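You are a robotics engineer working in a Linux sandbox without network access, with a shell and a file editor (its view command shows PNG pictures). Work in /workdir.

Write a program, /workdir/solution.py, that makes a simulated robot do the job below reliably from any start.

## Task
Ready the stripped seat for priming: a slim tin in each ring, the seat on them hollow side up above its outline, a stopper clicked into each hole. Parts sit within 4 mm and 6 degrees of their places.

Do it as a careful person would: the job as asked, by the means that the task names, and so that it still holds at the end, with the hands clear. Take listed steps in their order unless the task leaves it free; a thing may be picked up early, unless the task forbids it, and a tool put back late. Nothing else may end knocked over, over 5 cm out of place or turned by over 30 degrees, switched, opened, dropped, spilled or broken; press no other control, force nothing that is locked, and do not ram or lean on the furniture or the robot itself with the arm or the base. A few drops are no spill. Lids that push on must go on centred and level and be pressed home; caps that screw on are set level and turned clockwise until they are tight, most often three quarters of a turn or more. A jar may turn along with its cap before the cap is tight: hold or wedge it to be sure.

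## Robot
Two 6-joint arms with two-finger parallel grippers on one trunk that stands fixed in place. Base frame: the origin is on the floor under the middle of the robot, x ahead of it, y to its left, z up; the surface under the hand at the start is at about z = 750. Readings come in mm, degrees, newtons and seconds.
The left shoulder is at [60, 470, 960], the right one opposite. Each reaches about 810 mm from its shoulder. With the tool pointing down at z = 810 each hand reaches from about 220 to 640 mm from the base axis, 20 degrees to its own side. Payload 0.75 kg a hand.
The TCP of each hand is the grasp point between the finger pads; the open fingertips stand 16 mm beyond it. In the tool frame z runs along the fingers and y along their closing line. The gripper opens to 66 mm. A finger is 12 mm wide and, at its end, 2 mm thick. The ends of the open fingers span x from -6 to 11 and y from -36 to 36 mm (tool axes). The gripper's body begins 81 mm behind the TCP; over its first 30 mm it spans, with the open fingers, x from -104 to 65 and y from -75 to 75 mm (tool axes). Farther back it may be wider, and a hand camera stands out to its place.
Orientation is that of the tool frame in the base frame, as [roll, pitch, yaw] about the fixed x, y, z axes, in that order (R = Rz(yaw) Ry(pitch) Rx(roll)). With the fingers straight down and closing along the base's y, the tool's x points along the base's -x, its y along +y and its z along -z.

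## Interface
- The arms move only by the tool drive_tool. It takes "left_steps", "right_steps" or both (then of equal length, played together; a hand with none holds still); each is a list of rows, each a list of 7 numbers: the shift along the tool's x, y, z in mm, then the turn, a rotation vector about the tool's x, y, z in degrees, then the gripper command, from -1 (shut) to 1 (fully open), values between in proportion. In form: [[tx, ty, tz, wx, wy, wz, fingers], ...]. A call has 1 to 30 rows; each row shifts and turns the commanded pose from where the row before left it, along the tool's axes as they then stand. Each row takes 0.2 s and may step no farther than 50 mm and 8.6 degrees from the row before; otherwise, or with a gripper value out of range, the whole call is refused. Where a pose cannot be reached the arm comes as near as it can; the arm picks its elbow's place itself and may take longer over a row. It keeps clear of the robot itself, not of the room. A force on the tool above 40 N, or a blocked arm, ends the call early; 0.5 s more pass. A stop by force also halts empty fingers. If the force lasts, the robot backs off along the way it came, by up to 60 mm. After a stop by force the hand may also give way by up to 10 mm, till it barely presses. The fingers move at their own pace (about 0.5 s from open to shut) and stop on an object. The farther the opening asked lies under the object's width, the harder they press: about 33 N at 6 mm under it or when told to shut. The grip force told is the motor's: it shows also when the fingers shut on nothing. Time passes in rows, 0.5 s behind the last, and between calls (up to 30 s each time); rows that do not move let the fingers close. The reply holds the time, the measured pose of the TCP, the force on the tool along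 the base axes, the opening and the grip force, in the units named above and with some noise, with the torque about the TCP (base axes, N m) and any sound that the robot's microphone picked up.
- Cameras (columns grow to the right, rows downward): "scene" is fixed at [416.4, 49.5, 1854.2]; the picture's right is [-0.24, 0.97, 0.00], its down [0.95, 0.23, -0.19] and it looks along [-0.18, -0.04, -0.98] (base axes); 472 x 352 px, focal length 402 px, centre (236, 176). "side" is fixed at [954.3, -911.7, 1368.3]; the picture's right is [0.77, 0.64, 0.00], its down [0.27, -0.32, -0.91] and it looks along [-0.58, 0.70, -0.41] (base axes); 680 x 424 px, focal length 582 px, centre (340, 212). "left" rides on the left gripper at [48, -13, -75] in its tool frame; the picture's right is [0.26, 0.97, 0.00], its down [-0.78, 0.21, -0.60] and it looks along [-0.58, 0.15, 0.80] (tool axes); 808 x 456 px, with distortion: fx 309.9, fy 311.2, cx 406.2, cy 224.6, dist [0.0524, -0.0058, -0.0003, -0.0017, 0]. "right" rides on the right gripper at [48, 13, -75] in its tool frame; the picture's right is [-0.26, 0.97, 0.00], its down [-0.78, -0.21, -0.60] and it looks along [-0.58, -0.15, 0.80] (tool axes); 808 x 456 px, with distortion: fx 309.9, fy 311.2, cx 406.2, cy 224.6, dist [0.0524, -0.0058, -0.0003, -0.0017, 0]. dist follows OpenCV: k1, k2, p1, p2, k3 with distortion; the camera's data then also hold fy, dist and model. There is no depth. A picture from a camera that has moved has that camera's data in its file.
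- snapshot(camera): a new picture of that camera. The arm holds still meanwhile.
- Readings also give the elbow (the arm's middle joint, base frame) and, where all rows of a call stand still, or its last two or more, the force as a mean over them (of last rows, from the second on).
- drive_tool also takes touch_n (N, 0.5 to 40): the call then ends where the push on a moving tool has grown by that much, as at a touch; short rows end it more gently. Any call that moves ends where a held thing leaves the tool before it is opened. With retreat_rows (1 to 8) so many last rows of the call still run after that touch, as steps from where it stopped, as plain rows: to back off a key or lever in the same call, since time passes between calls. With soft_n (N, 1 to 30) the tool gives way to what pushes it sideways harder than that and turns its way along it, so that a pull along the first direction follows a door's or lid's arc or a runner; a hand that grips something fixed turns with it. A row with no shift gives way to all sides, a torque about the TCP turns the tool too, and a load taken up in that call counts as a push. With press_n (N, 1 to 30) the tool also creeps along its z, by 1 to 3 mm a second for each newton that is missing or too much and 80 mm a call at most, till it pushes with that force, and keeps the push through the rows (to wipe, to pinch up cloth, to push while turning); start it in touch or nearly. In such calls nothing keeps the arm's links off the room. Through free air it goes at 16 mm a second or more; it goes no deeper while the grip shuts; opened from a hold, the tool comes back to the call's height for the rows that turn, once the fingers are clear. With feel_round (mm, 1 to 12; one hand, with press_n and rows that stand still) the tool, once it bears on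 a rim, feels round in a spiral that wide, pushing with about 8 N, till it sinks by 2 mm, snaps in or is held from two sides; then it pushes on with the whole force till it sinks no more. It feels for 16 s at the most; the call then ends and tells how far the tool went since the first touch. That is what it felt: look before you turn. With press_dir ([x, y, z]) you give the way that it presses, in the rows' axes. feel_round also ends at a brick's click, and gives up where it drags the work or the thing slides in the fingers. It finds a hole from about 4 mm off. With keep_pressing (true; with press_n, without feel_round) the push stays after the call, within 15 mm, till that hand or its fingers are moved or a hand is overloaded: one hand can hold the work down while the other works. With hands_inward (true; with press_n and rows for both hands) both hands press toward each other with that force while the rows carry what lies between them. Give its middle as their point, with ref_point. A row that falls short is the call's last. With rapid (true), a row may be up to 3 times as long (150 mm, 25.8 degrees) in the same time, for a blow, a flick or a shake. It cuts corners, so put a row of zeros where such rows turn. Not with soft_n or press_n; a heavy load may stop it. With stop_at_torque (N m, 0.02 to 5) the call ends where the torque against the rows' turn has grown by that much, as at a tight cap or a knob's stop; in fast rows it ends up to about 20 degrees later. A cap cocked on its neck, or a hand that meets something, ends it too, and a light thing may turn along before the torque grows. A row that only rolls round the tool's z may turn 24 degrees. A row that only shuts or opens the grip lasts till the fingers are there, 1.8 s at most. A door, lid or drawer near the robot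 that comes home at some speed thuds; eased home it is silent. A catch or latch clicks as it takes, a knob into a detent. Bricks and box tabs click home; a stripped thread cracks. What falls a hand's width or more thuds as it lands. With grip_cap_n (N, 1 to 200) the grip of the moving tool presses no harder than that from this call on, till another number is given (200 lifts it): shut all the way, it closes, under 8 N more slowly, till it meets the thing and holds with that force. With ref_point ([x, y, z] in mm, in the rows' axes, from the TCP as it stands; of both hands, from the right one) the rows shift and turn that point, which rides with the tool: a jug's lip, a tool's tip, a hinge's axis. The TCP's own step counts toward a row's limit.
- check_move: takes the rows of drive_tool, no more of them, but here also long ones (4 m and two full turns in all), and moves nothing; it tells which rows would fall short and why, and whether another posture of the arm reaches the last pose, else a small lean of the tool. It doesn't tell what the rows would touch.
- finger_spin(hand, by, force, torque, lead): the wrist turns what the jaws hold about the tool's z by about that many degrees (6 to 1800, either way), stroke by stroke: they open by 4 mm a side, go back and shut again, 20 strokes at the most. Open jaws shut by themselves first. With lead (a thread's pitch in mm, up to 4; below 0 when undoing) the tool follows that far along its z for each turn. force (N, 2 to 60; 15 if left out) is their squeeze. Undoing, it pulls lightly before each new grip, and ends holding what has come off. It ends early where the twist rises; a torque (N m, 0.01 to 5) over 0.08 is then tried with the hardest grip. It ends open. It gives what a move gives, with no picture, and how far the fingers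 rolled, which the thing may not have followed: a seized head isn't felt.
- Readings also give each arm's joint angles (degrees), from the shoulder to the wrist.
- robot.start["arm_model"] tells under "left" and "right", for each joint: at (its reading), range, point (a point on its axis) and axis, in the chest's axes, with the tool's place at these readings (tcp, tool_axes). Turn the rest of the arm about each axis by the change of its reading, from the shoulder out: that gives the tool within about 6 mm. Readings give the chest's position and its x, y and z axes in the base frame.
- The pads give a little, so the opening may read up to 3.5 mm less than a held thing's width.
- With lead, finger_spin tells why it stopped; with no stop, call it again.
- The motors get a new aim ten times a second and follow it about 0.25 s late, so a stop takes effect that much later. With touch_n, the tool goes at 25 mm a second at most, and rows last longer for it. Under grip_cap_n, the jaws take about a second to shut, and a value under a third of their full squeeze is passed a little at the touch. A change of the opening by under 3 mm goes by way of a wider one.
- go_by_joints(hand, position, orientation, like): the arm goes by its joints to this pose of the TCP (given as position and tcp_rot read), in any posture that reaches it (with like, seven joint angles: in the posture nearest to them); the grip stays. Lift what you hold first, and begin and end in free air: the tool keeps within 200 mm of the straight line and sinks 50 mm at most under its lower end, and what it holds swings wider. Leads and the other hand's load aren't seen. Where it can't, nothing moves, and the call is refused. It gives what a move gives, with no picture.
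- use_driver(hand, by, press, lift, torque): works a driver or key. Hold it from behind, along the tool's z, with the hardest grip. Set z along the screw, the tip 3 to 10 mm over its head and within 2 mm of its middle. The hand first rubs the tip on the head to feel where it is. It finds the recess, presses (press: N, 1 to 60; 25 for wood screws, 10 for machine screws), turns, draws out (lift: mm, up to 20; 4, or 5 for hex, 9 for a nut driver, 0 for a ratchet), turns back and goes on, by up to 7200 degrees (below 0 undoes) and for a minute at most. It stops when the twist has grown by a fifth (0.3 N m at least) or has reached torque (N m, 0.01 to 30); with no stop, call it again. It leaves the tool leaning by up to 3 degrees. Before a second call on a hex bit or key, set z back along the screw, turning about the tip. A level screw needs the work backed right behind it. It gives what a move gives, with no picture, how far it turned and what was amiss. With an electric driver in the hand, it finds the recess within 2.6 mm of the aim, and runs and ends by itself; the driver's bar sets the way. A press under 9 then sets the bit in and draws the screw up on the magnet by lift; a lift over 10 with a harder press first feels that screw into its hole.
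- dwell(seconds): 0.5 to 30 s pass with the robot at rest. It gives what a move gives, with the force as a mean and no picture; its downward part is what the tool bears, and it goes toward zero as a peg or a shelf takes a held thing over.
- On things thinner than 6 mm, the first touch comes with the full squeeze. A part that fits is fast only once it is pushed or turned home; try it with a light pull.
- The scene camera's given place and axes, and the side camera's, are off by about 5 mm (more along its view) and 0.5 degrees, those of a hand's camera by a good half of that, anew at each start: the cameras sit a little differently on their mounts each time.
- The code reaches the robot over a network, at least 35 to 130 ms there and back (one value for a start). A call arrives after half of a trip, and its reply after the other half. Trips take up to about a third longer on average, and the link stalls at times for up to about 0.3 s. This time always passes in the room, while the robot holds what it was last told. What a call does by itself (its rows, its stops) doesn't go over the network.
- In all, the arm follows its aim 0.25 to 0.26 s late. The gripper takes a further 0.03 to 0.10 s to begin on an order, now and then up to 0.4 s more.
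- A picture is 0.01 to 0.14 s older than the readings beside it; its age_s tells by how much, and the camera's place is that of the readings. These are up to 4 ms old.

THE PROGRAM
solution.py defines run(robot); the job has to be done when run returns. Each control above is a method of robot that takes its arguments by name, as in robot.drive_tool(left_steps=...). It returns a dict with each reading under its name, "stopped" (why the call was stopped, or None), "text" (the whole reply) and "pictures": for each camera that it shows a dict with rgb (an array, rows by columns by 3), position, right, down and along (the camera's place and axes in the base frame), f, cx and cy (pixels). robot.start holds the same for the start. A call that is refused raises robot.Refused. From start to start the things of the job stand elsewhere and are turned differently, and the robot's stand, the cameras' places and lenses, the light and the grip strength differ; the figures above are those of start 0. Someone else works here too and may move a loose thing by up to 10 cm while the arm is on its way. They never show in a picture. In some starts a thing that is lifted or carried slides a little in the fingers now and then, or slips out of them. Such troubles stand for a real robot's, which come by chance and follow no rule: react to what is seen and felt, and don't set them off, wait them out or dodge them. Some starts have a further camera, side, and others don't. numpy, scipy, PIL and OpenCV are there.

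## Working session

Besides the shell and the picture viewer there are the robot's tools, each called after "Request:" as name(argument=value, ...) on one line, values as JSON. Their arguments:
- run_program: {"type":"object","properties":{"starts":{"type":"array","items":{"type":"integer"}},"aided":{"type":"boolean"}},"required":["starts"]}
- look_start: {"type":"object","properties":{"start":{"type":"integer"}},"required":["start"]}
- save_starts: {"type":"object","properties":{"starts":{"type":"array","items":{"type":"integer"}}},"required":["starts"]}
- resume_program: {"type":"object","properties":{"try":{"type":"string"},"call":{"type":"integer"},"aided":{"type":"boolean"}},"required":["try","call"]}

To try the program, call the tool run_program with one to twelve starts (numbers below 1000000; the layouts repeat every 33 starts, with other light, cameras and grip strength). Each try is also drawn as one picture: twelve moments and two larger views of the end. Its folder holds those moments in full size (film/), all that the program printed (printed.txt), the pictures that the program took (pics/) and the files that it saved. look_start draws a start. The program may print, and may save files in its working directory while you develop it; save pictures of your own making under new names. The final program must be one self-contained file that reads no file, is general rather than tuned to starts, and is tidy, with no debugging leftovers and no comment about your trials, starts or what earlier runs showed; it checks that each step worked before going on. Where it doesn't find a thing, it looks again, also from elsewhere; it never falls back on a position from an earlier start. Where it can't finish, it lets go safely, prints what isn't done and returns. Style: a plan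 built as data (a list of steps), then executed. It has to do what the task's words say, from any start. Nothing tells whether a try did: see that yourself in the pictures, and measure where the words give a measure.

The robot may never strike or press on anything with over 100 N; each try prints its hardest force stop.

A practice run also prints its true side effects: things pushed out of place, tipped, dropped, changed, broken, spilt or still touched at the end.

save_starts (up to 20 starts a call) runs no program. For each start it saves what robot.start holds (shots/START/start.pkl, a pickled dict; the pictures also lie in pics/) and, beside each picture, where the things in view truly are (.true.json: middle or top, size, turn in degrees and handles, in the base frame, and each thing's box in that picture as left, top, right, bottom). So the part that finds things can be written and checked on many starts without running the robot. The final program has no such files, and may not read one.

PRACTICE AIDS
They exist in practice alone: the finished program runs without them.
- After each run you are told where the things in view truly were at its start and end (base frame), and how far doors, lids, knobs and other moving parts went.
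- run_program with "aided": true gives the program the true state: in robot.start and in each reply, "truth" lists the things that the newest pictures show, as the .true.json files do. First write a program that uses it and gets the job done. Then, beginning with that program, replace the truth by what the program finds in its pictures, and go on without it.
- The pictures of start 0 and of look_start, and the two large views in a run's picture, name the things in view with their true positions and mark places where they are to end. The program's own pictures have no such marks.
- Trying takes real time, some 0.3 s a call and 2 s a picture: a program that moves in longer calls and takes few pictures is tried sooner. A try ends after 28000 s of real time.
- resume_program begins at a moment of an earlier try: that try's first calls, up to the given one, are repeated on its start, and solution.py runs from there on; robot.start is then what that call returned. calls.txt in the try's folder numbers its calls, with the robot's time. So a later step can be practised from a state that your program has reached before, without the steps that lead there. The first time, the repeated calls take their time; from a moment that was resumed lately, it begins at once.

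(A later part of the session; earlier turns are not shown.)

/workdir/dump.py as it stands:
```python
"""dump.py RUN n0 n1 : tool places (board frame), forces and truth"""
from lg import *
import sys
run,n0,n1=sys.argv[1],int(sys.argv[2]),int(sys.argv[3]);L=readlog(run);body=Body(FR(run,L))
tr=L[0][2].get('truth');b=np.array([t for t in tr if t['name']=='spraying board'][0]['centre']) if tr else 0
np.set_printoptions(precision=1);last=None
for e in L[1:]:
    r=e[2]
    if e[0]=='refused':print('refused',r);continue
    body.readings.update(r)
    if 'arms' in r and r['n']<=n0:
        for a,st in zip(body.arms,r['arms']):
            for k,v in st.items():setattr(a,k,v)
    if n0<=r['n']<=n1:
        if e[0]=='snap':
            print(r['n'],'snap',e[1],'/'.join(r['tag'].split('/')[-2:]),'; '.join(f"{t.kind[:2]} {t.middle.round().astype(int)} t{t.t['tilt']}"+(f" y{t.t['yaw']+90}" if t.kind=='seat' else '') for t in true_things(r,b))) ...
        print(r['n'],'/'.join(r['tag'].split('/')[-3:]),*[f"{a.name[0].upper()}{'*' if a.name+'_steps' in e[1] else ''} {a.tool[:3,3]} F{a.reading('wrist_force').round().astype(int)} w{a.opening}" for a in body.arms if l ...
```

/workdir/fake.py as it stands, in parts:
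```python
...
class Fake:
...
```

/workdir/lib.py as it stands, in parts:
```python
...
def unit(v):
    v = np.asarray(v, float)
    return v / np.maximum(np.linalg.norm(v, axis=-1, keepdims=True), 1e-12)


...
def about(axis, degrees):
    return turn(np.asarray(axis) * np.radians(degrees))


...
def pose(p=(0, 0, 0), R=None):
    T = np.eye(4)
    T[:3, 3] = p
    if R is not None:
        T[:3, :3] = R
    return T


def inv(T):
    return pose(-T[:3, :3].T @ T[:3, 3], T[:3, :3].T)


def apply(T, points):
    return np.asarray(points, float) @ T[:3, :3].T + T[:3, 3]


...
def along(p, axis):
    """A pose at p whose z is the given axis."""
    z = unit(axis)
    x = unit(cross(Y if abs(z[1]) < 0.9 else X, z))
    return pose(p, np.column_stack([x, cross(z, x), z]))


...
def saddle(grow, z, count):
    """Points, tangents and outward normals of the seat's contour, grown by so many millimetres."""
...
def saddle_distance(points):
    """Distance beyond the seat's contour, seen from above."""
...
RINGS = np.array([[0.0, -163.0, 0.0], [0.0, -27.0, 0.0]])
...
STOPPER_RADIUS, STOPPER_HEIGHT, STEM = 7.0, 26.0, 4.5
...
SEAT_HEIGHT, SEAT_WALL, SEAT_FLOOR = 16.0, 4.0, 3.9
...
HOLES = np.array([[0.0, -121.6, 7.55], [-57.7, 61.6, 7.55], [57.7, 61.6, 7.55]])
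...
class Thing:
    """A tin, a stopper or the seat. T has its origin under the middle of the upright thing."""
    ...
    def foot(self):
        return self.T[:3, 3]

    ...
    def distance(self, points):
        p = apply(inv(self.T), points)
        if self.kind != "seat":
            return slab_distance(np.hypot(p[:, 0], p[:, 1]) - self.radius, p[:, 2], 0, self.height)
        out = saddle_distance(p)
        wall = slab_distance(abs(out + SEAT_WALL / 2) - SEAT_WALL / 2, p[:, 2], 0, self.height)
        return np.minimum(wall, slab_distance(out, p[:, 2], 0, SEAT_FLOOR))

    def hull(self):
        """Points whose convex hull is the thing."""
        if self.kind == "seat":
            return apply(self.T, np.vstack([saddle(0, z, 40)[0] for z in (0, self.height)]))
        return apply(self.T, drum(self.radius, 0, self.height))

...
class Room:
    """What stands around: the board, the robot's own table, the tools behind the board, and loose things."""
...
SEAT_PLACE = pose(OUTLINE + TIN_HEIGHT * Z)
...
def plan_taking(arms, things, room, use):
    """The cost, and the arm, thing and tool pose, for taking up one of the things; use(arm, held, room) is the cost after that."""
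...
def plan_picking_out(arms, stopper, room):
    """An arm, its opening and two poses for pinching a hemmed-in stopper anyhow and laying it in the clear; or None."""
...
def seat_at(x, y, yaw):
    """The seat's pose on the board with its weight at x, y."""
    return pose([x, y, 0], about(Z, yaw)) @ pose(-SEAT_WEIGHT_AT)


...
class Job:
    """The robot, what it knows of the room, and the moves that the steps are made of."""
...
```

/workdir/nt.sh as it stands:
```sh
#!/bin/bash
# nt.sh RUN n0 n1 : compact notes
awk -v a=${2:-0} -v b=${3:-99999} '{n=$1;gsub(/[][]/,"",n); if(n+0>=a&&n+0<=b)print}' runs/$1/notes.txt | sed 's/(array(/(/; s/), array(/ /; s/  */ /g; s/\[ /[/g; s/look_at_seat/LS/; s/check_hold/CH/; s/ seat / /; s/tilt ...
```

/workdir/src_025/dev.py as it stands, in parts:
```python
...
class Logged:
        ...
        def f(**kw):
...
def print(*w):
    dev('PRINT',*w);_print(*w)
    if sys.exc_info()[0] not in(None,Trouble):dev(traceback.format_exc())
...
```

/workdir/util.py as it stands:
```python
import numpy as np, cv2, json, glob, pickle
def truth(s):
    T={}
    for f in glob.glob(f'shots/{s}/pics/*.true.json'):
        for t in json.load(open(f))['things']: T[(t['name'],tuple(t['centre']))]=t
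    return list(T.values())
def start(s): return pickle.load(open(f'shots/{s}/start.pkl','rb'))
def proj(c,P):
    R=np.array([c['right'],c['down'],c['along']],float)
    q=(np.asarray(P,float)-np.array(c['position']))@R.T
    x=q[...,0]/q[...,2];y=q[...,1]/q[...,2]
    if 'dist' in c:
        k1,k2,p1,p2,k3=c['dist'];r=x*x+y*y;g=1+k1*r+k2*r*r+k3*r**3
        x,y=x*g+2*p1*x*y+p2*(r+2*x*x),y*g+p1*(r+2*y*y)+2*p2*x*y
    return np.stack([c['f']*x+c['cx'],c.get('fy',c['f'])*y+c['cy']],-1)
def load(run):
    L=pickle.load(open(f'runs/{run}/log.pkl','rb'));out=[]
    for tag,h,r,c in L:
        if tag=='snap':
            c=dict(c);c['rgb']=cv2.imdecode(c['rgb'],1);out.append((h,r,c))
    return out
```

```bash
cd /workdir; ./nt.sh 025_start4 | grep -E "==|PRINT|INJ|inj" | cut -c1-130 | head -60
```

```text
[0] == the board is found clock 0.00 [0. 0. 0. 0. 0. 0. 0.9 0.3] [0. 0. 0. 0. 0. 0. 0.9 0.3]
[21] == the parts are found clock 37.60 [0. 0. 0. 0. 0. 0. 1.1 0.5] [0. 0.1 -0.1 0. 0.1 -0.1 1. 0.5]
[32] == no st is in the way clock 58.30 [0. 0. 0. 0. 0. 0. 1.1 0.5] [-0. -0.1 0.1 0. 0.1 0.1 1. 0.5]
[60] == no st is in the way clock 89.00 [0. 0. 0. 0. 0. 0. 1.1 0.5] [-0. -0.2 -0.1 0.2 -0. -0.1 1.2 0.5]
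[89] == a tin stands in each ring clock 123.70 [0. 0. 0. 0. 0. 0. 1.1 0.5] [-0.1 0.1 -0.4 0.3 0.3 -0.1 1.2 0.6]
[117] == a tin stands in each ring clock 154.50 [0. 0. 0. 0. 0. 0. 1.1 0.5] [-0.1 0.2 -0.6 0.2 0.6 -0.1 1.4 0.6]
[144] == the lies within reach of both hands clock 184.60 [0. 0. 0. 0. 0. 0. 1.1 0.5] [-0. -0.3 -0. 0.1 0. 0. 1.2 0.6]
[162] == the lies within reach of both hands clock 224.30 [-0.1 -0.3 0. -0. -0. -0.1 1.1 0.4] [0. 0. 0. 0. 0. 0. 1.1 0.6]
[165] == the lies on the tins clock 227.70 [-0.1 -0.3 0.1 -0.1 -0.1 -0. 1.1 0.4] [0. 0. 0. 0. 0. 0. 1.1 0.6]
[211] == a st is clicked into the far rear hole clock 327.00 [0. -0.2 0.1 -0. 0. -0.1 1.2 0.3] [0. 0. 0. 0. 0. 0. 1. 0.5]
[220] PRINT Not yet so that a st is clicked into the far rear hole: the st is not where it was.
[220] == the parts are found clock 348.20 [0. 0. 0. 0. 0. 0. 1.1 0.4] [0.1 0. 0.1 -0.3 0. 0.2 1.1 0.4]
[236] == the lies above its outline clock 385.10 [0. 0. 0. 0. 0. 0. 1.1 0.4] [0.1 0.1 -0.1 0. 0.1 0.1 1.1 0.6]
[242] == a st is clicked into the far rear hole clock 401.80 [-0.1 -0.1 0.1 0. -0.1 -0.1 1.1 0.4] [0. 0. 0. 0. 0. 0. 1.1 0.6]
[258] INJECT drop st 23 of 26
[260] PRINT Not yet so that a st is clicked into the far rear hole: the right arm was stopped on its way.
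[263] == the parts are found clock 442.50 [0. 0. 0. 0. 0. 0. 1. 0.4] [0.1 -0.2 0.2 0. -0.1 -0.2 1.1 0.6]
[283] == the lies above its outline clock 495.80 [0. 0. 0. 0. 0. 0. 1.1 0.3] [-0.1 0. -0.3 0.1 0.2 0. 1.2 0.6]
[289] == a st is clicked into the far rear hole clock 510.40 [-0.1 -0. 0. 0. -0.1 -0. 1.1 0.3] [0. 0. 0. 0. 0. 0. 1.1 0.6]
[350] == a st is clicked into the near rear hole clock 596.10 [-0.1 0.2 -0.2 0.2 0.2 -0.1 1.2 0.4] [0. -0.3 0.3 0.1 -0. 0.1 1.2 0.
[381] == a st is clicked into the near rear hole clock 642.90 [0. 0. 0. 0. 0. 0. 1.1 0.4] [0. -0.4 -0.2 -0. 0.2 -0.1 1.2 0.4]
[417] == a st is clicked into the nose hole clock 695.90 [-0. -0. 0.2 -0.1 0.1 0.1 1.1 0.6] [0. -0.3 0. -0.2 0.1 0.5 1.3 0.5]
[417] == the bars the way to no st clock 695.90 [-0. -0. 0.2 -0.1 0.1 0.1 1.1 0.6] [0. -0.3 0. -0.2 0.1 0.5 1.3 0.5]
[453] == the parts are found clock 774.50 [-0. -0.3 0.3 -0. -0.2 -0. 1.3 0.5] [-0. -0.4 0. 0.1 -0.1 0. 1.2 0.4]
[480] == no st is in the way clock 845.20 [0. 0. 0. 0. 0. 0. 1.1 0.4] [-0. 0.2 -0.4 0.1 0.2 0.1 1. 0.4]
[500] == the parts are found clock 895.50 [0.1 -0.1 -0.3 0.1 0.2 -0.1 1.1 0.5] [0. 0. 0. 0. 0. 0. 1.1 0.5]
[522] == no st is in the way clock 946.80 [0. 0. 0. 0. 0. 0. 1.1 0.6] [-0.1 0.2 -0.2 -0. 0.1 -0.1 1.2 0.6]
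[541] == the parts are found clock 991.00 [-0. -0.3 0.1 -0.1 -0.1 -0.1 1.1 0.4] [0. 0. 0. 0. 0. 0. 1.2 0.6]
[563] == no st is in the way clock 1054.10 [0. 0. 0. 0. 0. 0. 1.1 0.6] [0. 0. 0.2 -0.1 -0.2 -0.1 1. 0.5]
[584] == the parts are found clock 1099.50 [-0. -0.5 0.1 0. -0.1 0.1 1.1 0.5] [0. 0. 0. 0. 0. 0. 1. 0.5]
[606] == no st is in the way clock 1150.90 [0. 0. 0. 0. 0. 0. 1.1 0.6] [-0. 0.3 -0.4 -0. 0.2 0. 1.1 0.6]
[624] == the parts are found clock 1191.30 [-0. -0.1 -0.3 -0. 0. -0.1 1. 0.6] [0. 0. 0. 0. 0. 0. 1.2 0.6]
[646] == no st is in the way clock 1240.60 [0. 0. 0. 0. 0. 0. 1.1 0.5] [-0. -0.2 0.2 0. -0.2 0.1 1.2 0.5]
[664] == the parts are found clock 1283.80 [0. -0.3 0.1 -0. 0. 0.1 1.2 0.4] [0. 0. 0. 0. 0. 0. 1.1 0.5]
[686] == no st is in the way clock 1352.00 [0. 0. 0. 0. 0. 0. 1.2 0.6] [-0.1 0.2 -0.2 -0. -0. -0.1 1.1 0.6]
[704] == the parts are found clock 1397.90 [0. -0.3 -0.1 0. 0.1 0.1 1.2 0.5] [0. 0. 0. 0. 0. 0. 1.1 0.6]
[726] == no st is in the way clock 1450.20 [0. 0. 0. 0. 0. 0. 1.2 0.6] [-0.1 0.1 -0.3 -0.1 0.2 -0.1 1.1 0.6]
[744] == the parts are found clock 1494.60 [-0.1 -0.3 -0. -0.1 -0. -0. 1.3 0.3] [0. 0. 0. 0. 0. 0. 1.1 0.6]
[766] == no st is in the way clock 1544.90 [0. 0. 0. 0. 0. 0. 1.3 0.6] [0.1 0.2 -0.3 -0.1 -0. 0.1 1.2 0.6]
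[785] == the parts are found clock 1588.30 [-0. -0.4 0.1 0.1 0. -0.1 1.2 0.5] [0. 0. 0. 0. 0. 0. 1.2 0.6]
[807] == no st is in the way clock 1653.00 [0. 0. 0. 0. 0. 0. 1.1 0.5] [0. 0.2 -0.1 -0.1 0.2 0.1 1. 0.6]
[825] == the parts are found clock 1697.50 [-0.1 -0.1 -0.2 0. 0.1 -0.1 1.2 0.4] [0. 0. 0. 0. 0. 0. 1. 0.6]
[847] == no st is in the way clock 1746.10 [0. 0. 0. 0. 0. 0. 1.1 0.6] [-0. 0.1 -0. -0.1 -0. 0.1 1. 0.5]
[865] == the parts are found clock 1789.10 [0. -0.1 -0.3 0. 0.1 0. 1.2 0.5] [0. 0. 0. 0. 0. 0. 1. 0.5]
[887] == no st is in the way clock 1840.70 [0. 0. 0. 0. 0. 0. 1.1 0.6] [-0. 0.1 -0. 0. 0.2 -0. 1. 0.5]
[906] == the parts are found clock 1885.10 [0. -0.3 -0.1 -0. 0. -0.1 1.2 0.4] [0. 0. 0. 0. 0. 0. 1. 0.5]
[928] == no st is in the way clock 1949.90 [0. 0. 0. 0. 0. 0. 1.2 0.6] [-0.2 -0. 0. 0.1 0.2 0. 0.9 0.5]
[947] == the parts are found clock 1995.30 [-0.1 -0.4 0.1 0.1 -0.1 0. 1.1 0.5] [0. 0. 0. 0. 0. 0. 1. 0.5]
[971] PRINT Not done: no st is in the way; the lies within reach of both hands; the seat lies on the tins; the seat lies above its
```

```bash
cd /workdir; ./nt.sh 025_start4 410 525 | cut -c1-140 | head -60; python3 dump.py 025_start4 480 500 | cut -c1-200
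```

```text
[411] click_a_st/push_in/slide STOP None HEARD snap
[411] push 0 0 [0.4 0.2 7.3] [0.1 0.6 1.1] True
[417] LS right [2.3 -85.4 100. ] yaw 2.5 | err [0.3 0.6 -0. ] yaw 2.0 ([0, 77] [0., 61.]))
[417] == a st is clicked into the nose hole clock 695.90 [-0. -0. 0.2 -0.1 0.1 0.1 1.1 0.6] [0. -0.3 0. -0.2 0.1 0.5 1.3 0.5]
[417] == the bars the way to no st clock 695.90 [-0. -0. 0.2 -0.1 0.1 0.1 1.1 0.6] [0. -0.3 0. -0.2 0.1 0.5 1.3 0.5]
[422] LS right [2. -86.1 100. ] yaw 1.2 | err [0. -0.1 0. ] yaw 2.0 ([22, 208] [96., 81.]))
[427] LS left [1.8 -85. 100.1] yaw 1.9 | err [-0.2 1. 0.1] yaw 2.0 ([78, 133] [96., 65.]))
[427] measure_seat [2.1 -85.7 100. ] yaw 1.6 | err [0.1 0.3 -0. ] yaw 2.0
[430] LS left [1.1 -86.2 100. ] yaw 1.5 | err [-0.9 -0.2 0. ] yaw 2.0 ([0, 58] [0., 48.]))
[439] LS right [2.2 -86.2 99.9] yaw 1.5 | err [0.2 -0.2 -0.1] yaw 2.0 ([40, 198] [91., 79.]))
[453] == the parts are found clock 774.50 [-0. -0.3 0.3 -0. -0.2 -0. 1.3 0.5] [-0. -0.4 0. 0.1 -0.1 0. 1.2 0.4]
[478] inspect right tin [-0.3 -163.9 46.6] tilt 1 | err [-1.3 0.1 0.6] tilt 0
[480] inspect right tin [-1.4 -27.9 46.2] | err [-0.4 0.1 0.2] tilt 0
[480] [-56. 79.8 8. ] yaw -44.9 | err [1. 0.8 0. ] yaw -45.0
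[480] st [30.4 82.9 15. ] tilt 1 | err [2.4 -0.1 -1. ] tilt 0
[480] st [-53. 164.5 17.1] | err [1. -0.5 1.1] tilt 0
[480] tin [-0.3 -163.9 46.6] tilt 1 | err [-1.3 0.1 0.6] tilt 0
[480] tin [-1.4 -27.9 46.2] | err [-0.4 0.1 0.2] tilt 0
[480] st [-11.2 37.3 15.4] tilt 2 | err [-4.2 -0.7 5.4] tilt 92
[480] == no st is in the way clock 845.20 [0. 0. 0. 0. 0. 0. 1.1 0.4] [-0. 0.2 -0.4 0.1 0.2 0.1 1. 0.4]
[484] inspect left st [-7.1 37.3 10.3] tilt 89 | err [-0.1 -0.7 0.3] tilt 92
[486] LS left [-56.9 79.6 7.7] yaw -44.7 | err [0.1 0.6 -0.3] yaw -45.0 ([56, 159] [97., 70.]))
[489] LS left [-56.3 78.6 8. ] yaw -44.7 | err [0.7 -0.4 0. ] yaw -45.0 ([16, 96] [89., 73.]))
[500] == the parts are found clock 895.50 [0.1 -0.1 -0.3 0.1 0.2 -0.1 1.1 0.5] [0. 0. 0. 0. 0. 0. 1.1 0.5]
[516] inspect left st [15.4 157.7 10.5] tilt 90 | err [-1.6 -0.3 0.5] tilt 92
[520] inspect right tin [-0.4 -163.8 46.6] | err [-1.4 0.2 0.6] tilt 0
[522] inspect right tin [-1.9 -28. 46.6] tilt 1 | err [-0.9 -0. 0.6] tilt 0
[522] [-31. 200.3 8. ] yaw -46.3 | err [1. -0.7 0. ] yaw -46.0
[522] st [55.5 201.3 15. ] tilt 1 | err [2.5 -1.7 -1. ] tilt 0
[522] st [-25.9 284.9 17.1] | err [1.1 -1.1 1.1] tilt 0
[522] tin [-0.4 -163.8 46.6] | err [-1.4 0.2 0.6] tilt 0
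[522] tin [-1.9 -28. 46.6] tilt 1 | err [-0.9 -0. 0.6] tilt 0
[522] st [15.4 157.7 10.5] tilt 90 | err [-1.6 -0.3 0.5] tilt 92
[522] == no st is in the way clock 946.80 [0. 0. 0. 0. 0. 0. 1.1 0.6] [-0.1 0.2 -0.2 -0. 0.1 -0.1 1.2 0.6]
480 snap right inspect/look se [-57  79   8] t0 y-45.0; ti [ -1 -28  46] t0; ti [   1 -164   46] t0; st [-54 165  16] t0; st [-7 38 10] t92; st [28 83 16] t0
481 view/park/go L [-210.   669.2  291.6] F[0 0 1] w66.1 R* [-210.7 -613.9  288.7] F[ 5 -3  2] w66.1  
482 view/park/rejoin L [-210.   669.2  291.6] F[ 1  0 -1] w66.1 R [-211.8 -614.4  287.8] F[ 3 -3  3] w66.1  
483 view/travel/go L* [-22.1  66.7 104.8] F[-8  7  1] w66.1 R [-212.1 -614.   287.3] F[ 2 -1  1] w66.1  
484 snap left inspect/look se [-57  79   8] t0 y-45.0; ti [ -1 -28  46] t0; ti [   1 -164   46] t0; st [-54 165  16] t0; st [-7 38 10] t92; st [28 83 16] t0
485 view/travel/go L* [-135.6  279.8  163.3] F[ 5 -2 -3] w66.1 R [-212.3 -613.5  287.2] F[1 0 0] w66.1  
486 snap left pull_seat_clear/look_at_seat se [-57  79   8] t0 y-45.0; ti [ -1 -28  46] t0; ti [   1 -164   46] t0; st [-54 165  16] t0; st [-7 38 10] t92; st [28 83 16] t0
487 pinch/open_to/open_to L* [-136.7  281.5  163.1] F[ 6 -2 -2] w21.6 R [-212.3 -613.5  287.3] F[ 1 -1  1] w66.1  
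488 pinch/travel/go L* [-115.6  129.8   77.7] F[-6  6  0] w21.6 R [-212.4 -613.5  287.3] F[1 0 0] w66.1  
489 snap left pinch/look_at_seat se [-57  79   8] t0 y-45.0; ti [ -1 -28  46] t0; ti [   1 -164   46] t0; st [-54 165  16] t0; st [-7 38 10] t92; st [28 83 16] t0
490 pinch/travel/go L* [-113.4  127.1   78.9] F[ 2 -2 -2] w21.6 R [-212.4 -613.5  287.3] F[ 1 -1  0] w66.1  
491 pinch/near/slide L* [-116.8  129.    48.6] F[ 2 -1  2] w21.6 R [-212.4 -613.4  287.4] F[0 0 1] w66.1  
492 pinch/near/slide L* [-113.4  128.2   41.5] F[-6  5  1] w21.6 R [-212.4 -613.4  287.4] F[ 0 -1  1] w66.1  
493 pinch/near/slide L* [-115.2  127.6   33.3] F[0 0 2] w21.6 R [-212.4 -613.4  287.4] F[ 1 -1  0] w66.1  
494 pinch/near/slide L* [-113.3  128.3   27.3] F[ 1 -1  3] w21.6 R [-212.4 -613.4  287.5] F[1 0 0] w66.1  
495 pinch/near/slide L* [-113.8  126.6   20.7] F[0 0 3] w21.6 R [-212.4 -613.4  287.5] F[ 1  0 -1] w66.1  
496 drag_seat/shut_on_rim/open_to L* [-114.   126.6   20.3] F[ 2 -1  8] w3.1 R [-212.4 -613.4  287.5] F[ 1 -1 -1] w66.1  
497 pull_seat_clear/drag_seat/slide L* [-88.4 249.9  20.4] F[ 7 -7 -3] w3.1 R [-212.4 -613.4  287.6] F[ 1 -2  0] w66.1  
498 drag_seat/leave_seat/relax L* [-88.5 249.9  20.4] F[ 5 -4 -1] w3.1 R [-212.4 -613.4  287.6] F[1 0 0] w66.1  
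499 drag_seat/leave_seat/open_to L* [-88.6 250.   20.4] F[ 4 -3 -2] w22.2 R [-212.4 -613.3  287.6] F[ 0 -1  0] w66.1  
500 pull_seat_clear/drag_seat/leave_seat L* [-89.5 250.8  78.5] F[ 0  0 -4] w22.2 R [-212.4 -613.3  287.7] F[ 1 -1 -1] w66.1  
```

```bash
cd /workdir; cat w2.py; cat dump.py; ls runs/025_start4 | head -30
```

```text
from lg import *
import sys
run=sys.argv[1];ns=eval(sys.argv[2]);ims=[]
for e in readlog(run):
    if e[0]=='snap' and e[2]['n'] in ns:ims.append(dec(e[3])['rgb'])
h=max(i.shape[0] for i in ims);w=max(i.shape[1] for i in ims)
ims=[np.pad(i,((0,h-i.shape[0]),(0,w-i.shape[1]),(0,0))) for i in ims]
if len(ims)%2:ims.append(ims[0]*0)
cv2.imwrite('v/w2.png',np.vstack([np.hstack(ims[k:k+2]) for k in range(0,len(ims),2)])[...,::-1])
"""dump.py RUN n0 n1 : tool places (board frame), forces and truth"""
from lg import *
import sys
run,n0,n1=sys.argv[1],int(sys.argv[2]),int(sys.argv[3]);L=readlog(run);body=Body(FR(run,L))
tr=L[0][2].get('truth');b=np.array([t for t in tr if t['name']=='spraying board'][0]['centre']) if tr else 0
np.set_printoptions(precision=1);last=None
for e in L[1:]:
    r=e[2]
    if e[0]=='refused':print('refused',r);continue
    body.readings.update(r)
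    if 'arms' in r and r['n']<=n0:
        for a,st in zip(body.arms,r['arms']):
            for k,v in st.items():setattr(a,k,v)
    if n0<=r['n']<=n1:
        if e[0]=='snap':
            print(r['n'],'snap',e[1],'/'.join(r['tag'].split('/')[-2:]),'; '.join(f"{t.kind[:2]} {t.middle.round().astype(int)} t{t.t['tilt']}"+(f" y{t.t['yaw']+90}" if t.kind=='seat' else '') for t in true_things(r,b)));continue
        print(r['n'],'/'.join(r['tag'].split('/')[-3:]),*[f"{a.name[0].upper()}{'*' if a.name+'_steps' in e[1] else ''} {a.tool[:3,3]} F{a.reading('wrist_force').round().astype(int)} w{a.opening}" for a in body.arms if len(sys.argv)<5 or a.name[0] in sys.argv[4]],r.get('stopped') or '',r.get('heard') or '')
calls.txt
film
film.png
log00.pkl
log01.pkl
log02.pkl
log03.pkl
log04.pkl
log05.pkl
log06.pkl
log07.pkl
log08.pkl
log09.pkl
notes.txt
pics
printed.txt
solution.py
```

```bash
cd /workdir; python3 w2.py 025_start4 "[484,516]"; python3 dump.py 025_start4 522 541 l | cut -c1-200; cat state.py | head -30; cat fl.py | head -60
```

```text
522 snap right inspect/look se [-32 201   8] t0 y-46.0; ti [ -1 -28  46] t0; ti [   1 -164   46] t0; st [-27 286  16] t0; st [ 17 158  10] t92; st [ 53 203  16] t0
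523 view/park/go L [-211.8  671.1  292.7] F[ 0  0 -1] w65.7  
524 view/park/rejoin L [-211.8  671.1  292.7] F[ 1 -1  0] w65.7  
525 view/travel/go L* [-149.4  380.6  159. ] F[0 1 4] w65.7  
526 snap left pull_seat_clear/look_at_seat se [-32 201   8] t0 y-46.0; ti [ -1 -28  46] t0; ti [   1 -164   46] t0; st [-27 286  16] t0; st [ 17 158  10] t92; st [ 53 203  16] t0
527 pinch/open_to/open_to L* [-150.7  380.1  157.4] F[0 1 2] w22.3  
528 pinch/travel/go L* [-89.8 251.   82.1] F[-6  4  0] w22.3  
529 snap left pinch/look_at_seat se [-32 201   8] t0 y-46.0; ti [ -1 -28  46] t0; ti [   1 -164   46] t0; st [-27 286  16] t0; st [ 17 158  10] t92; st [ 53 203  16] t0
530 pinch/travel/go L* [-87.4 251.9  80.6] F[-5  3  1] w22.3  
531 pinch/near/slide L* [-91.  252.5  49.2] F[ 1 -1  2] w22.3  
532 pinch/near/slide L* [-88.2 251.5  42.7] F[-6  4  2] w22.3  
533 pinch/near/slide L* [-89.7 252.6  32.6] F[0 0 2] w22.3  
534 pinch/near/slide L* [-90.4 252.7  25.8] F[-2  0  2] w22.3  
535 pinch/near/slide L* [-87.7 250.   21.4] F[-6  4  1] w22.3  
536 drag_seat/pinch/settle L* [-89.5 252.1  19.4] F[ 2 -2  2] w22.3  
537 drag_seat/shut_on_rim/open_to L* [-89.5 252.3  19.1] F[1 0 8] w3.2  
538 pull_seat_clear/drag_seat/slide L* [-84.9 330.5  19.2] F[ 7 -4 -4] w3.2  
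539 drag_seat/leave_seat/relax L* [-84.7 330.8  19.1] F[ 0 -2 -3] w3.3  
540 drag_seat/leave_seat/open_to L* [-83.9 331.5  19.5] F[ 4 -2 -2] w22.1  
541 pull_seat_clear/drag_seat/leave_seat L* [-83.2 332.3  78.4] F[ 0 -1 -4] w22.1  
import sys,base64,zlib
from again import *
run,n=sys.argv[1],int(sys.argv[2]);g=load_program(f'runs/{run}/solution.py');R=Again(run,n);B=[];old=g['Body'].drive;snap={}
def keep(b):
    snap["b"]=b
    snap['arms']=[{k:(v.copy() if hasattr(v,'copy') else v) for k,v in vars(a).items() if k not in('body','chain')} for a in b.arms]
oc=g['Body'].call
def drive(s,*a,**k):
    r=old(s,*a,**k);keep(s);return r
g['Body'].drive=drive;g['print']=lambda *a:None
try:g['run'](R)
except End as e:print(e,file=sys.stderr)
st=dict(R.L[0][2]);last=[e for e in R.L[1:n+1] if e[0]=='drive_tool'][-1][2]
pics={h:{**R.start['pictures'][h],'rgb':np.zeros((8,8,3),np.uint8)} for h in('left','right')}
blob=base64.b64encode(zlib.compress(pickle.dumps((st,last,pics,snap['arms'])))).decode()
print(f'''
def resume(robot):
    import base64,zlib
    st,last,pics,arms=pickle.loads(zlib.decompress(base64.b64decode("{blob}")))
    robot.start={{**st,**last,'pictures':pics,'truth':st['truth']}}
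    rb=Logged(robot);body=Body(rb)
    for a,s in zip(body.arms,arms):vars(a).update(s)
    return rb,body,*body.arms,np.array(rb.things('spraying board')[0]['centre'])
''')
"""fl.py kind seeds : planner with a thing lying at random"""
from fake import *
import lib
kind=sys.argv[1]
for seed in eval(sys.argv[2]):
    rng=np.random.default_rng(seed);info=[]
    def mess(things,room):
        seat=[t for t in things if t.kind=='seat'][0];seat.T=pose([0,257,0])
        things[:]=[seat]+[Thing('stopper',pose(p)) for p in([41,-396,0],[46,-341,0],[-10,-389,0])[:3 if kind=='tin' else 2]]
        things+=[Thing('tin',pose(RINGS[seed%2]))]+([] if kind=='tin' else [Thing('tin',pose(RINGS[1-seed%2]))])
        if kind=='stopper':seat.T=SEAT_PLACE.copy()
        r,h=Thing.SIZES[kind]
        while 1:
            p=np.array([rng.uniform(-90,90),rng.uniform(-400,60),r]);a=rng.uniform(0,360)
            if kind=='stopper' and saddle_distance(p[None]-OUTLINE)[0]<-14:p[2]+=TIN_HEIGHT+SEAT_FLOOR
            t=Thing(kind,along(p,about(Z,a)@X)@pose(-h/2*Z))
            if min(o.distance(t.hull()).min() for o in things if p[2]<50 or o.kind!='seat' and 0 or o.kind=='stopper')>2 and (p[2]>50 or {room.ground(q) for q in t.hull()}=={0} and t.distance(RINGS+r*Z).min()>25):break
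        things.append(t);print(seed,p.round(),round(a),end=' ')
    sim(int(rng.integers(33)),mess,stop=(lambda job:len(job.set_tins)==2) if kind=='tin' else (lambda job:len(job.clicked)==3),brief=True)
```

View /workdir/v/w2.png

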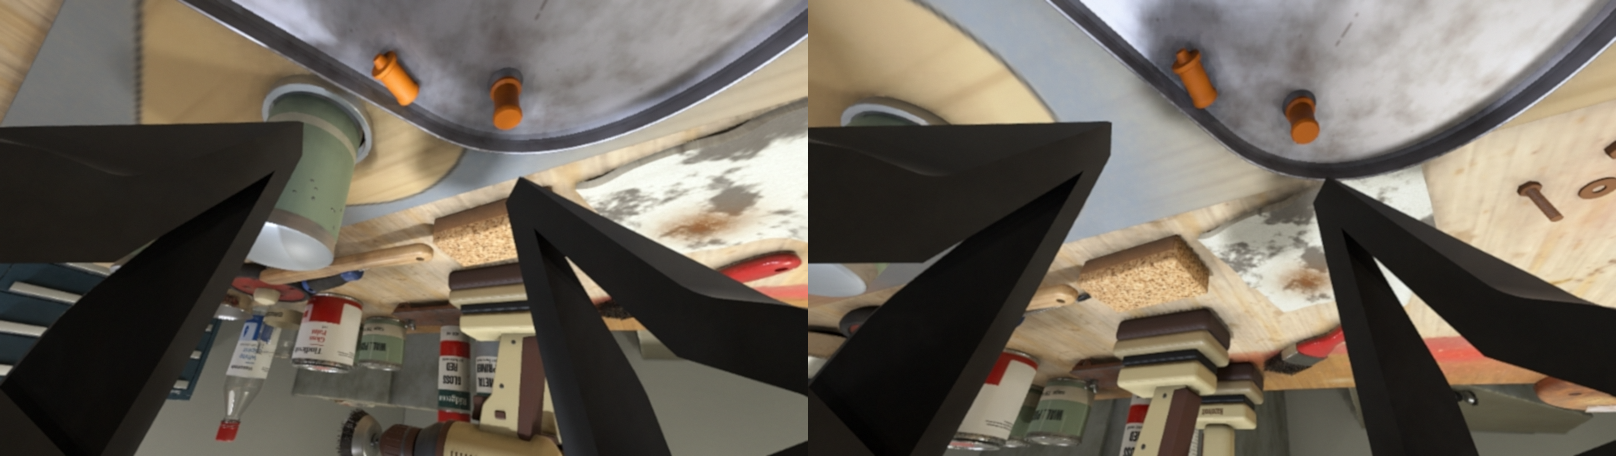

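```bash
cd /workdir; cat src/e_room.py; sed -n 1,157p src/c_models.py | grep -n "SEAT_\|HOLES\|SIZES\|STEM\|def \|class " | head -50; cat fake.py
```

```text
# ---------------------------------------------------------------- the room, for keeping clear of things

def balls(radius, xs, ys, zs):
    return np.array([[x, y, z, radius] for x in xs for y in ys for z in zs], float)


def moved(T, some):
    return np.column_stack([apply(T, some[:, :3]), some[:, 3]])


def finger_balls(opening):
    rows = []
    for z in (14.5, 8, 1, -7, -16, -26, -37, -49, -62):
        low, high = np.interp(z, [-62, -37, 15.5], [-28, -20, -1]), np.interp(z, [-49, -26, 15.5], [28, 17, 8.2])
        thick = np.interp(z, [-49, -26, 15.5], [27, 20, 2])
        rows += [[x, side * (opening / 2 + y), z, 1.0] for side in (1, -1) for y in (1, thick - 1)
                 for x in np.linspace(low + 1, high - 1, 3)]
    return np.array(rows)


def hand_balls(side):
    """The rail, the camera, the housing opposite it, and the wrist."""
    return np.vstack([balls(15, (-14, 14), np.linspace(-62, 62, 7), [-93]),
                      balls(15, (30, 51), [-13 * side], [-84]),
                      balls(20, (-60, -87), (-9, 9), (-112, -135)),
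                      balls(40, [0], [0], (-130, -165, -200))])


def box_distance(points, low, high):
    out = np.maximum(np.subtract(low, points), np.subtract(points, high))
    return np.linalg.norm(np.maximum(out, 0), axis=1) + np.minimum(out.max(1), 0)


def slab_distance(across, z, low, high):
    up = np.maximum(low - z, z - high)
    return np.hypot(np.maximum(across, 0), np.maximum(up, 0)) + np.minimum(np.maximum(across, up), 0)


class Thing:
    """A tin, a stopper or the seat. T has its origin under the middle of the upright thing."""

    SIZES = {"tin": (TIN_RADIUS, TIN_HEIGHT), "stopper": (STOPPER_RADIUS, STOPPER_HEIGHT), "seat": (0.0, SEAT_HEIGHT)}

    def __init__(self, kind, T, share=1.0):
        self.kind, self.T, self.share = kind, T, share
        self.radius, self.height = self.SIZES[kind]

    @property
    def foot(self):
        return self.T[:3, 3]

    @property
    def middle(self):
        return apply(self.T, [0, 0, self.height / 2])

    @property
    def tilt(self):
        return angle(self.T[:3, 2], Z)

    def at(self, T, share=1.0):
        return Thing(self.kind, T, share)

    def apart_from(self, things):
        """Whether none of the things can be this very one."""
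        return all(other.kind != self.kind or norm(other.middle - self.middle) > 1.8 * self.radius for other in things)

    def distance(self, points):
        p = apply(inv(self.T), points)
        if self.kind != "seat":
            return slab_distance(np.hypot(p[:, 0], p[:, 1]) - self.radius, p[:, 2], 0, self.height)
        out = saddle_distance(p)
        wall = slab_distance(abs(out + SEAT_WALL / 2) - SEAT_WALL / 2, p[:, 2], 0, self.height)
        return np.minimum(wall, slab_distance(out, p[:, 2], 0, SEAT_FLOOR))

    def hull(self):
        """Points whose convex hull is the thing."""
        if self.kind == "seat":
            return apply(self.T, np.vstack([saddle(0, z, 40)[0] for z in (0, self.height)]))
        return apply(self.T, drum(self.radius, 0, self.height))

    def balls(self):
        if self.kind == "seat":
            return moved(self.T, np.column_stack([np.vstack([saddle(-8, 8, 50)[0], saddle(-35, 8, 20)[0]]), [8] * 70]))
        edge = self.radius / 3
        rings = [circle([0, 0, z], self.radius - edge, 8, "any").points for z in np.linspace(edge, self.height - edge, 4)]
        return moved(self.T, np.column_stack([np.vstack(rings), [edge] * 32]))


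class Room:
    """What stands around: the board, the robot's own table, the tools behind the board, and loose things."""

    def __init__(self, base, things=()):
        self.base, self.things = base, list(things)
        self.boxes = [([-3000, -3000, -100], [3000, 3000, BENCH]),
                      ([*-BOARD_HALF, -100], [*BOARD_HALF, 0]),
                      ([*(RACK[1, :2] - RACK_HALF), -100], [*(RACK[1, :2] + RACK_HALF), RACK[1, 2]]),
                      ([128, -3000, -100], [3000, 3000, 42]),
                      ([235, -3000, -100], [3000, 3000, 260])]
        self.own = [([-400, -640, 780], [198, 640, 843]), ([-250, -60, 843], [-60, 60, 2000]),
                    ([-100, 385, 843], [145, 555, 940]), ([-100, -555, 843], [145, -385, 940])]

    def but(self, without=(), extra=()):
        return Room(self.base, [t for t in self.things if t not in without] + list(extra))

    def levels(self):
        """The heights that things may rest at, from the top down."""
        return [t.foot[2] + SEAT_FLOOR for t in self.things if t.kind == "seat"] + [RACK[1, 2], 0.0, BENCH]

    def ground(self, point):
        """Height of the seat's floor, the rack, the board or the bench under a point."""
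        for seat in (t for t in self.things if t.kind == "seat" and point[2] > t.foot[2]):
            if saddle_distance(apply(inv(seat.T), [point]))[0] < 0:
                return seat.foot[2] + SEAT_FLOOR
        if (abs(point[:2] - RACK[1, :2]) < RACK_HALF).all():
            return RACK[1, 2]
        return 0.0 if (abs(point[:2]) < BOARD_HALF + 1).all() else BENCH

    def clearance(self, some, skip=(), floor=True):
        """How near the balls come to anything; without floor, to anything but the bench or board that they are over."""
        if len(some) == 0:
            return np.inf
        points = some[:, :3]
        own = apply(inv(self.base), points)
        near = [box_distance(points, *box) for box in self.boxes[0 if floor else 1 if points[:, 2].min() < 1.5 else 2:]]
        near += [box_distance(own, *box) for box in self.own]
        near += [t.distance(points) for t in self.things if t not in skip]
        near += [slab_distance(abs(np.hypot(*(points - ring)[:, :2].T) - RING_RADIUS) - 2, points[:, 2], -100, RING_HEIGHT)
                 for ring in RINGS]
        return float((np.min(near, 0) - some[:, 3]).min())


def arm_balls(arm, q, T=None):
    """Balls round an arm's hand, forearm and upper arm, without the fingers."""
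    points = apply(arm.base, arm.chain.forward(q + arm.errors[6:12])[2])
    links = np.vstack([np.linspace(points[4], points[2], 7)[1:], np.linspace(points[2], points[1], 7)[1:3]])
    hand = moved(arm.place(q) if T is None else T, hand_balls(arm.side))
    return np.vstack([hand, np.column_stack([links, [42] * len(links)])])


def bulk(arm, q=None, opening=None):
    """Balls round a whole arm with its fingers and what they hold."""
    q = arm.q if q is None else q
    T = arm.place(q)
    fingers = finger_balls(max(arm.opening, 33 * (arm.grip + 1)) if opening is None else opening)
    return np.vstack([arm_balls(arm, q, T), moved(T, fingers)] + ([moved(T, arm.held.balls())] if arm.held else []))


def apart(a, b):
    return float((cdist(a[:, :3], b[:, :3]) - a[:, 3:] - b[:, 3]).min())
4:def saddle(grow, z, count):
18:def saddle_distance(points):
27:def drum(radius, z0, z1, count=16):
31:def box(low, high):
45:STOPPER_RADIUS, STOPPER_HEIGHT, STEM = 7.0, 26.0, 4.5
48:SEAT_HEIGHT, SEAT_WALL, SEAT_FLOOR = 16.0, 4.0, 3.9
49:SEAT_WEIGHT_AT = np.array([0.0, 12.0, 0.0])
50:HOLES = np.array([[0.0, -121.6, 7.55], [-57.7, 61.6, 7.55], [57.7, 61.6, 7.55]])
53:def board_edges():
68:def seat_edges(eye):
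70:    def over_rim(points):
72:        return saddle_distance(points + sight * ((SEAT_HEIGHT - points[:, 2]) / sight[:, 2])[:, None]) < -2.5
74:    def contour(grow, z, way, kind):
78:    edges, floor = contour(0, SEAT_HEIGHT, 1, "any"), contour(-4.3, SEAT_FLOOR, -1, "brighter")
79:    slope = ((eye - edges.points) * edges.across).sum(1) / (eye[2] - SEAT_HEIGHT)
82:    edges += contour(-1.6, SEAT_HEIGHT, 1, "brighter")[near] + contour(-1.6, 5.8, -1, "brighter")[near & (slope < -0.35)]
83:    for hole in HOLES:
84:        base = circle([*hole[:2], SEAT_FLOOR], 8.85, 20, "brighter")
92:def turned_edges(profile, creases, eye, count, kind):
118:def stopper_edges(eye):
122:def tin_edges(eye):
133:def finger_edges(opening):
143:def finger_bodies(opening):
152:def behind_a_finger(points, eye, opening):
"""fake.py starts... : planning logic on a perfect kinematic robot, no pictures"""
import sys,time,lib
from lib import *
from rp import true_things,dg
from util import start,truth
lib.dev=lambda *a:None;lib.dg=dg
class Fake:
    class Refused(Exception):pass
    def __init__(s,st):
        s.start=st;s.r={k:v for k,v in st.items() if k!='pictures'};s.rows=0
    def drive_tool(s,**kw):
        for a in s.job.arms:
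            rows=kw.get(a.name+'_steps')
            if not rows:continue
            T=a.read;s.rows+=len(rows)
            for row in rows:T=T@pose(row[:3],turn(np.radians(row[3:6])))
            q=a.chain.inverse(T);j=np.zeros(7);j[a.chain.live]=np.degrees(q)
            s.r.update({a.name+'_position':T[:3,3],a.name+'_tcp_rot':Rotation.from_matrix(T[:3,:3]).as_euler('xyz',degrees=True),a.name+'_joint angles':j,a.name+'_width':max(33*(rows[-1][6]+1),3.)})
        return {**s.r,'stopped':None,'text':'','heard':'snap' if any(a.held and a.held.kind=='stopper' and 90<apply(a.tool,a.held.foot)[2]<96 for a in s.job.arms) else None}
    def go_by_joints(s,**kw):return {}
class F: cov=np.eye(12)
class P: located=True;fit=F
def sim(s,mess=None,stop=lambda job:False,brief=False):
    st=start(s);b=np.array([t for t in truth(s) if t['name']=='spraying board'][0]['centre']);f=Fake(st);job=Job(f);f.job=job;log=[]
    Arm.FRICTION=np.zeros(6);Arm.SAG=np.zeros(6);Arm.rejoin=lambda a:setattr(a,'adrift',False)
    for a in job.arms:a.base=pose(-b);a.friction*=0;job.body.follow({a:a.sweep(a.q,a.parked)})
    things=true_things({'truth':truth(s)},b)
    for t in things:
        if t.t['tilt']>45:
            for u in find_things(scene(st),t.kind,Room(pose(-b))):
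                if norm(u.middle-t.middle)<20:t.T=u.T@pose();t.T=shifted(t.T,np.array(t.t['centre'])-b-t.middle);break
    if mess:mess(things,Room(pose(-b)))
    for kind,n,p in(('tin',2,[-60,-470,-9]),('stopper',3,[40,-450,-9])):
        if sum(t.kind==kind for t in things)<n:things.append(Thing(kind,pose(p)))
    job.room=Room(pose(-b),things);job.seat=[t for t in things if t.kind=='seat'][0];job.known=True
    job.set_tins={n:t for n,r in enumerate(RINGS) for t in things if t.kind=='tin' and in_ring(t,r)}
    job.look=job.snap=lambda a:P;job.look_at_seat=lambda a,u=None:P;job.check_hold=lambda a,p:None
    def inspect(arm,t):job.view(arm,t.middle,150+2.5*t.radius)
    job.inspect=inspect;lib.fit_thing=lambda p,t,*a:t if p is P else fit_thing(p,t,*a)
    pt=lib.plan_taking
    if not hasattr(lib,'ppo'):lib.ppo=lib.plan_picking_out
    def ppo(arms,t,room):
        w=lib.ppo(arms,t,room)
        if w:
            log.append(f'PICK{w[0].name[0]}{(w[3]-w[2])[:2,3].round()}');job.after=lambda:setattr(t,'T',shifted(t.T,(w[3]-w[2])[:3,3]))
        return w
    lib.plan_picking_out=ppo;job.after=None
    for name in('turn_round','make_room'):setattr(job,name,lambda *a,name=name:(log.append(name[:4].upper()),getattr(Job,name)(job,*a))[1])
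    def plan(arms,things,room,use):
        c,w=pt(arms,things,room,use)
        if len(arms)==1 and w or w is None and not brief:log.append('-' if w is None else f'{w[1].kind[0]}{w[0].name[0].upper()}{np.degrees(np.arcsin(-w[2][2,0])):.0f}:{c:.1f}')
        return c,w
    lib.plan_taking=plan;t0=time.time()
    for k in range(45):
        step=next((x for x in PLAN if not x.reached(job)),None)
        if step is None or stop(job):break
        log.append(f'|{PLAN.index(step)}')
        try:
            if step.action is find_the_parts:job.known=True;job.after and job.after();job.after=None
            else:step.action(job)
        except Trouble as e:log.append(f'TROUBLE {e}');break
    lib.plan_taking=pt
    print(s,b[:2].astype(int),' '.join(log),f'{time.time()-t0:.0f}s',f.rows,flush=True)
def scene(st):
    p=Picture(st['pictures']['scene']);p.T=inv(find_board(p))@p.T;return p
if __name__=='__main__':
    for s in eval(sys.argv[1]):sim(s)
```

```bash
cd /workdir; cat > fw.py <<'EOF'
"""fw.py seeds : pick-out plans for a stopper lying against the inside of the seat's wall"""
from fake import *
import lib
def setup(s):
    st=start(s);b=np.array([t for t in truth(s) if t['name']=='spraying board'][0]['centre']);f=Fake(st);job=Job(f);f.job=job
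    for a in job.arms:a.base=pose(-b)
    return job,b
for seed in eval(sys.argv[1]):
    rng=np.random.default_rng(seed);job,b=setup(int(rng.integers(33)))
    seat=Thing('seat',SEAT_PLACE.copy() if seed%2==0 else seat_at(-40,110,-45))
    things=[seat]+[Thing('tin',pose(r)) for r in RINGS]+[Thing('stopper',seat.T@pose(HOLES[k]-STEM*Z)) for k in (2,1)[:seed%3]]
    pts,tan,_=saddle(-SEAT_WALL-7.3,SEAT_FLOOR+7,97);k=rng.integers(97);a=rng.choice([0,0,0,15,30,60,90])
    d=about(Z,a)@tan[k]*rng.choice([-1,1]);p=pts[k].copy()
    for _ in range(40):
        t=Thing('stopper',seat.T@along(p,d)@pose(-13*Z))
        h=t.hull();h=h[h[:,2]>seat.foot[2]+SEAT_FLOOR+2]
        if saddle_distance(apply(inv(seat.T),h)).max()<-SEAT_WALL:break
        p=p-0.5*unit(pts[k]-saddle(-SEAT_WALL-9,SEAT_FLOOR+7,97)[0][k])
    if min([o.distance(t.hull()).min() for o in things if o.kind=='stopper'],default=9)<0:continue
    room=Room(pose(-b),things+[t]);t0=time.time()
    c=plan_taking(job.arms,[t],room,lambda *_:0.)[0];w=plan_picking_out(job.arms,t,room)
    print(seed,'tins' if seed%2==0 else 'board',p[:2].round(),a,f'{c:.1f}',w and (w[0].name,round(w[1]),(w[3]-w[2])[:2,3].round()),f'{time.time()-t0:.0f}s',flush=True)
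EOF
python3 fw.py "range(0,30,2)" > /tmp/a.txt & python3 fw.py "range(1,30,2)" >/tmp/b.txt; wait; cat /tmp/a.txt /tmp/b.txt
```

```text
0 tins [73. 91.] 15 inf None 0s
2 tins [-75.  21.] 0 1.7 None 0s
4 tins [  25. -112.] 90 1.8 None 0s
6 tins [ 28. 134.] 15 inf None 0s
8 tins [-82.  64.] 0 inf None 0s
10 tins [  25. -123.] 0 2.4 None 0s
12 tins [-66.  14.] 90 1.8 None 0s
14 tins [ 49. -39.] 30 inf ('right', 36, array([-28.,  28.])) 0s
16 tins [ 39. 124.] 60 2.2 ('left', 30, array([-40.,   0.])) 0s
18 tins [-64. 111.] 0 1.6 None 0s
20 tins [-78.  35.] 0 2.1 None 0s
22 tins [-71.  89.] 30 inf None 0s
24 tins [-75.  68.] 60 2.5 ('left', 30, array([28., 28.])) 1s
26 tins [ -7. 139.] 15 inf None 0s
28 tins [ 50. -56.] 0 2.2 None 0s
1 board [  7. 135.] 60 2.3 ('left', 30, array([ -0., -40.])) 1s
3 board [-36. -98.] 0 2.0 None 0s
5 board [ 59. -28.] 0 2.5 None 0s
7 board [68. 96.] 30 inf ('left', 36, array([-28.,  28.])) 0s
9 board [ 40. -65.] 90 1.8 None 0s
11 board [-39. -64.] 60 2.6 ('left', 30, array([40.,  0.])) 0s
13 board [ 41. -58.] 60 1.8 None 0s
15 board [76. 48.] 30 inf ('left', 36, array([ 0., 40.])) 0s
17 board [ 52. -49.] 0 2.0 None 0s
19 board [-54. 122.] 0 2.0 None 0s
21 board [66. -7.] 0 2.4 None 0s
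23 board [81. 50.] 0 inf None 0s
25 board [-45. -44.] 60 2.5 ('left', 30, array([ 28., -28.])) 1s
27 board [81. 50.] 0 2.3 None 0s
29 board [ -23. -118.] 30 inf ('left', 36, array([40.,  0.])) 1s
```

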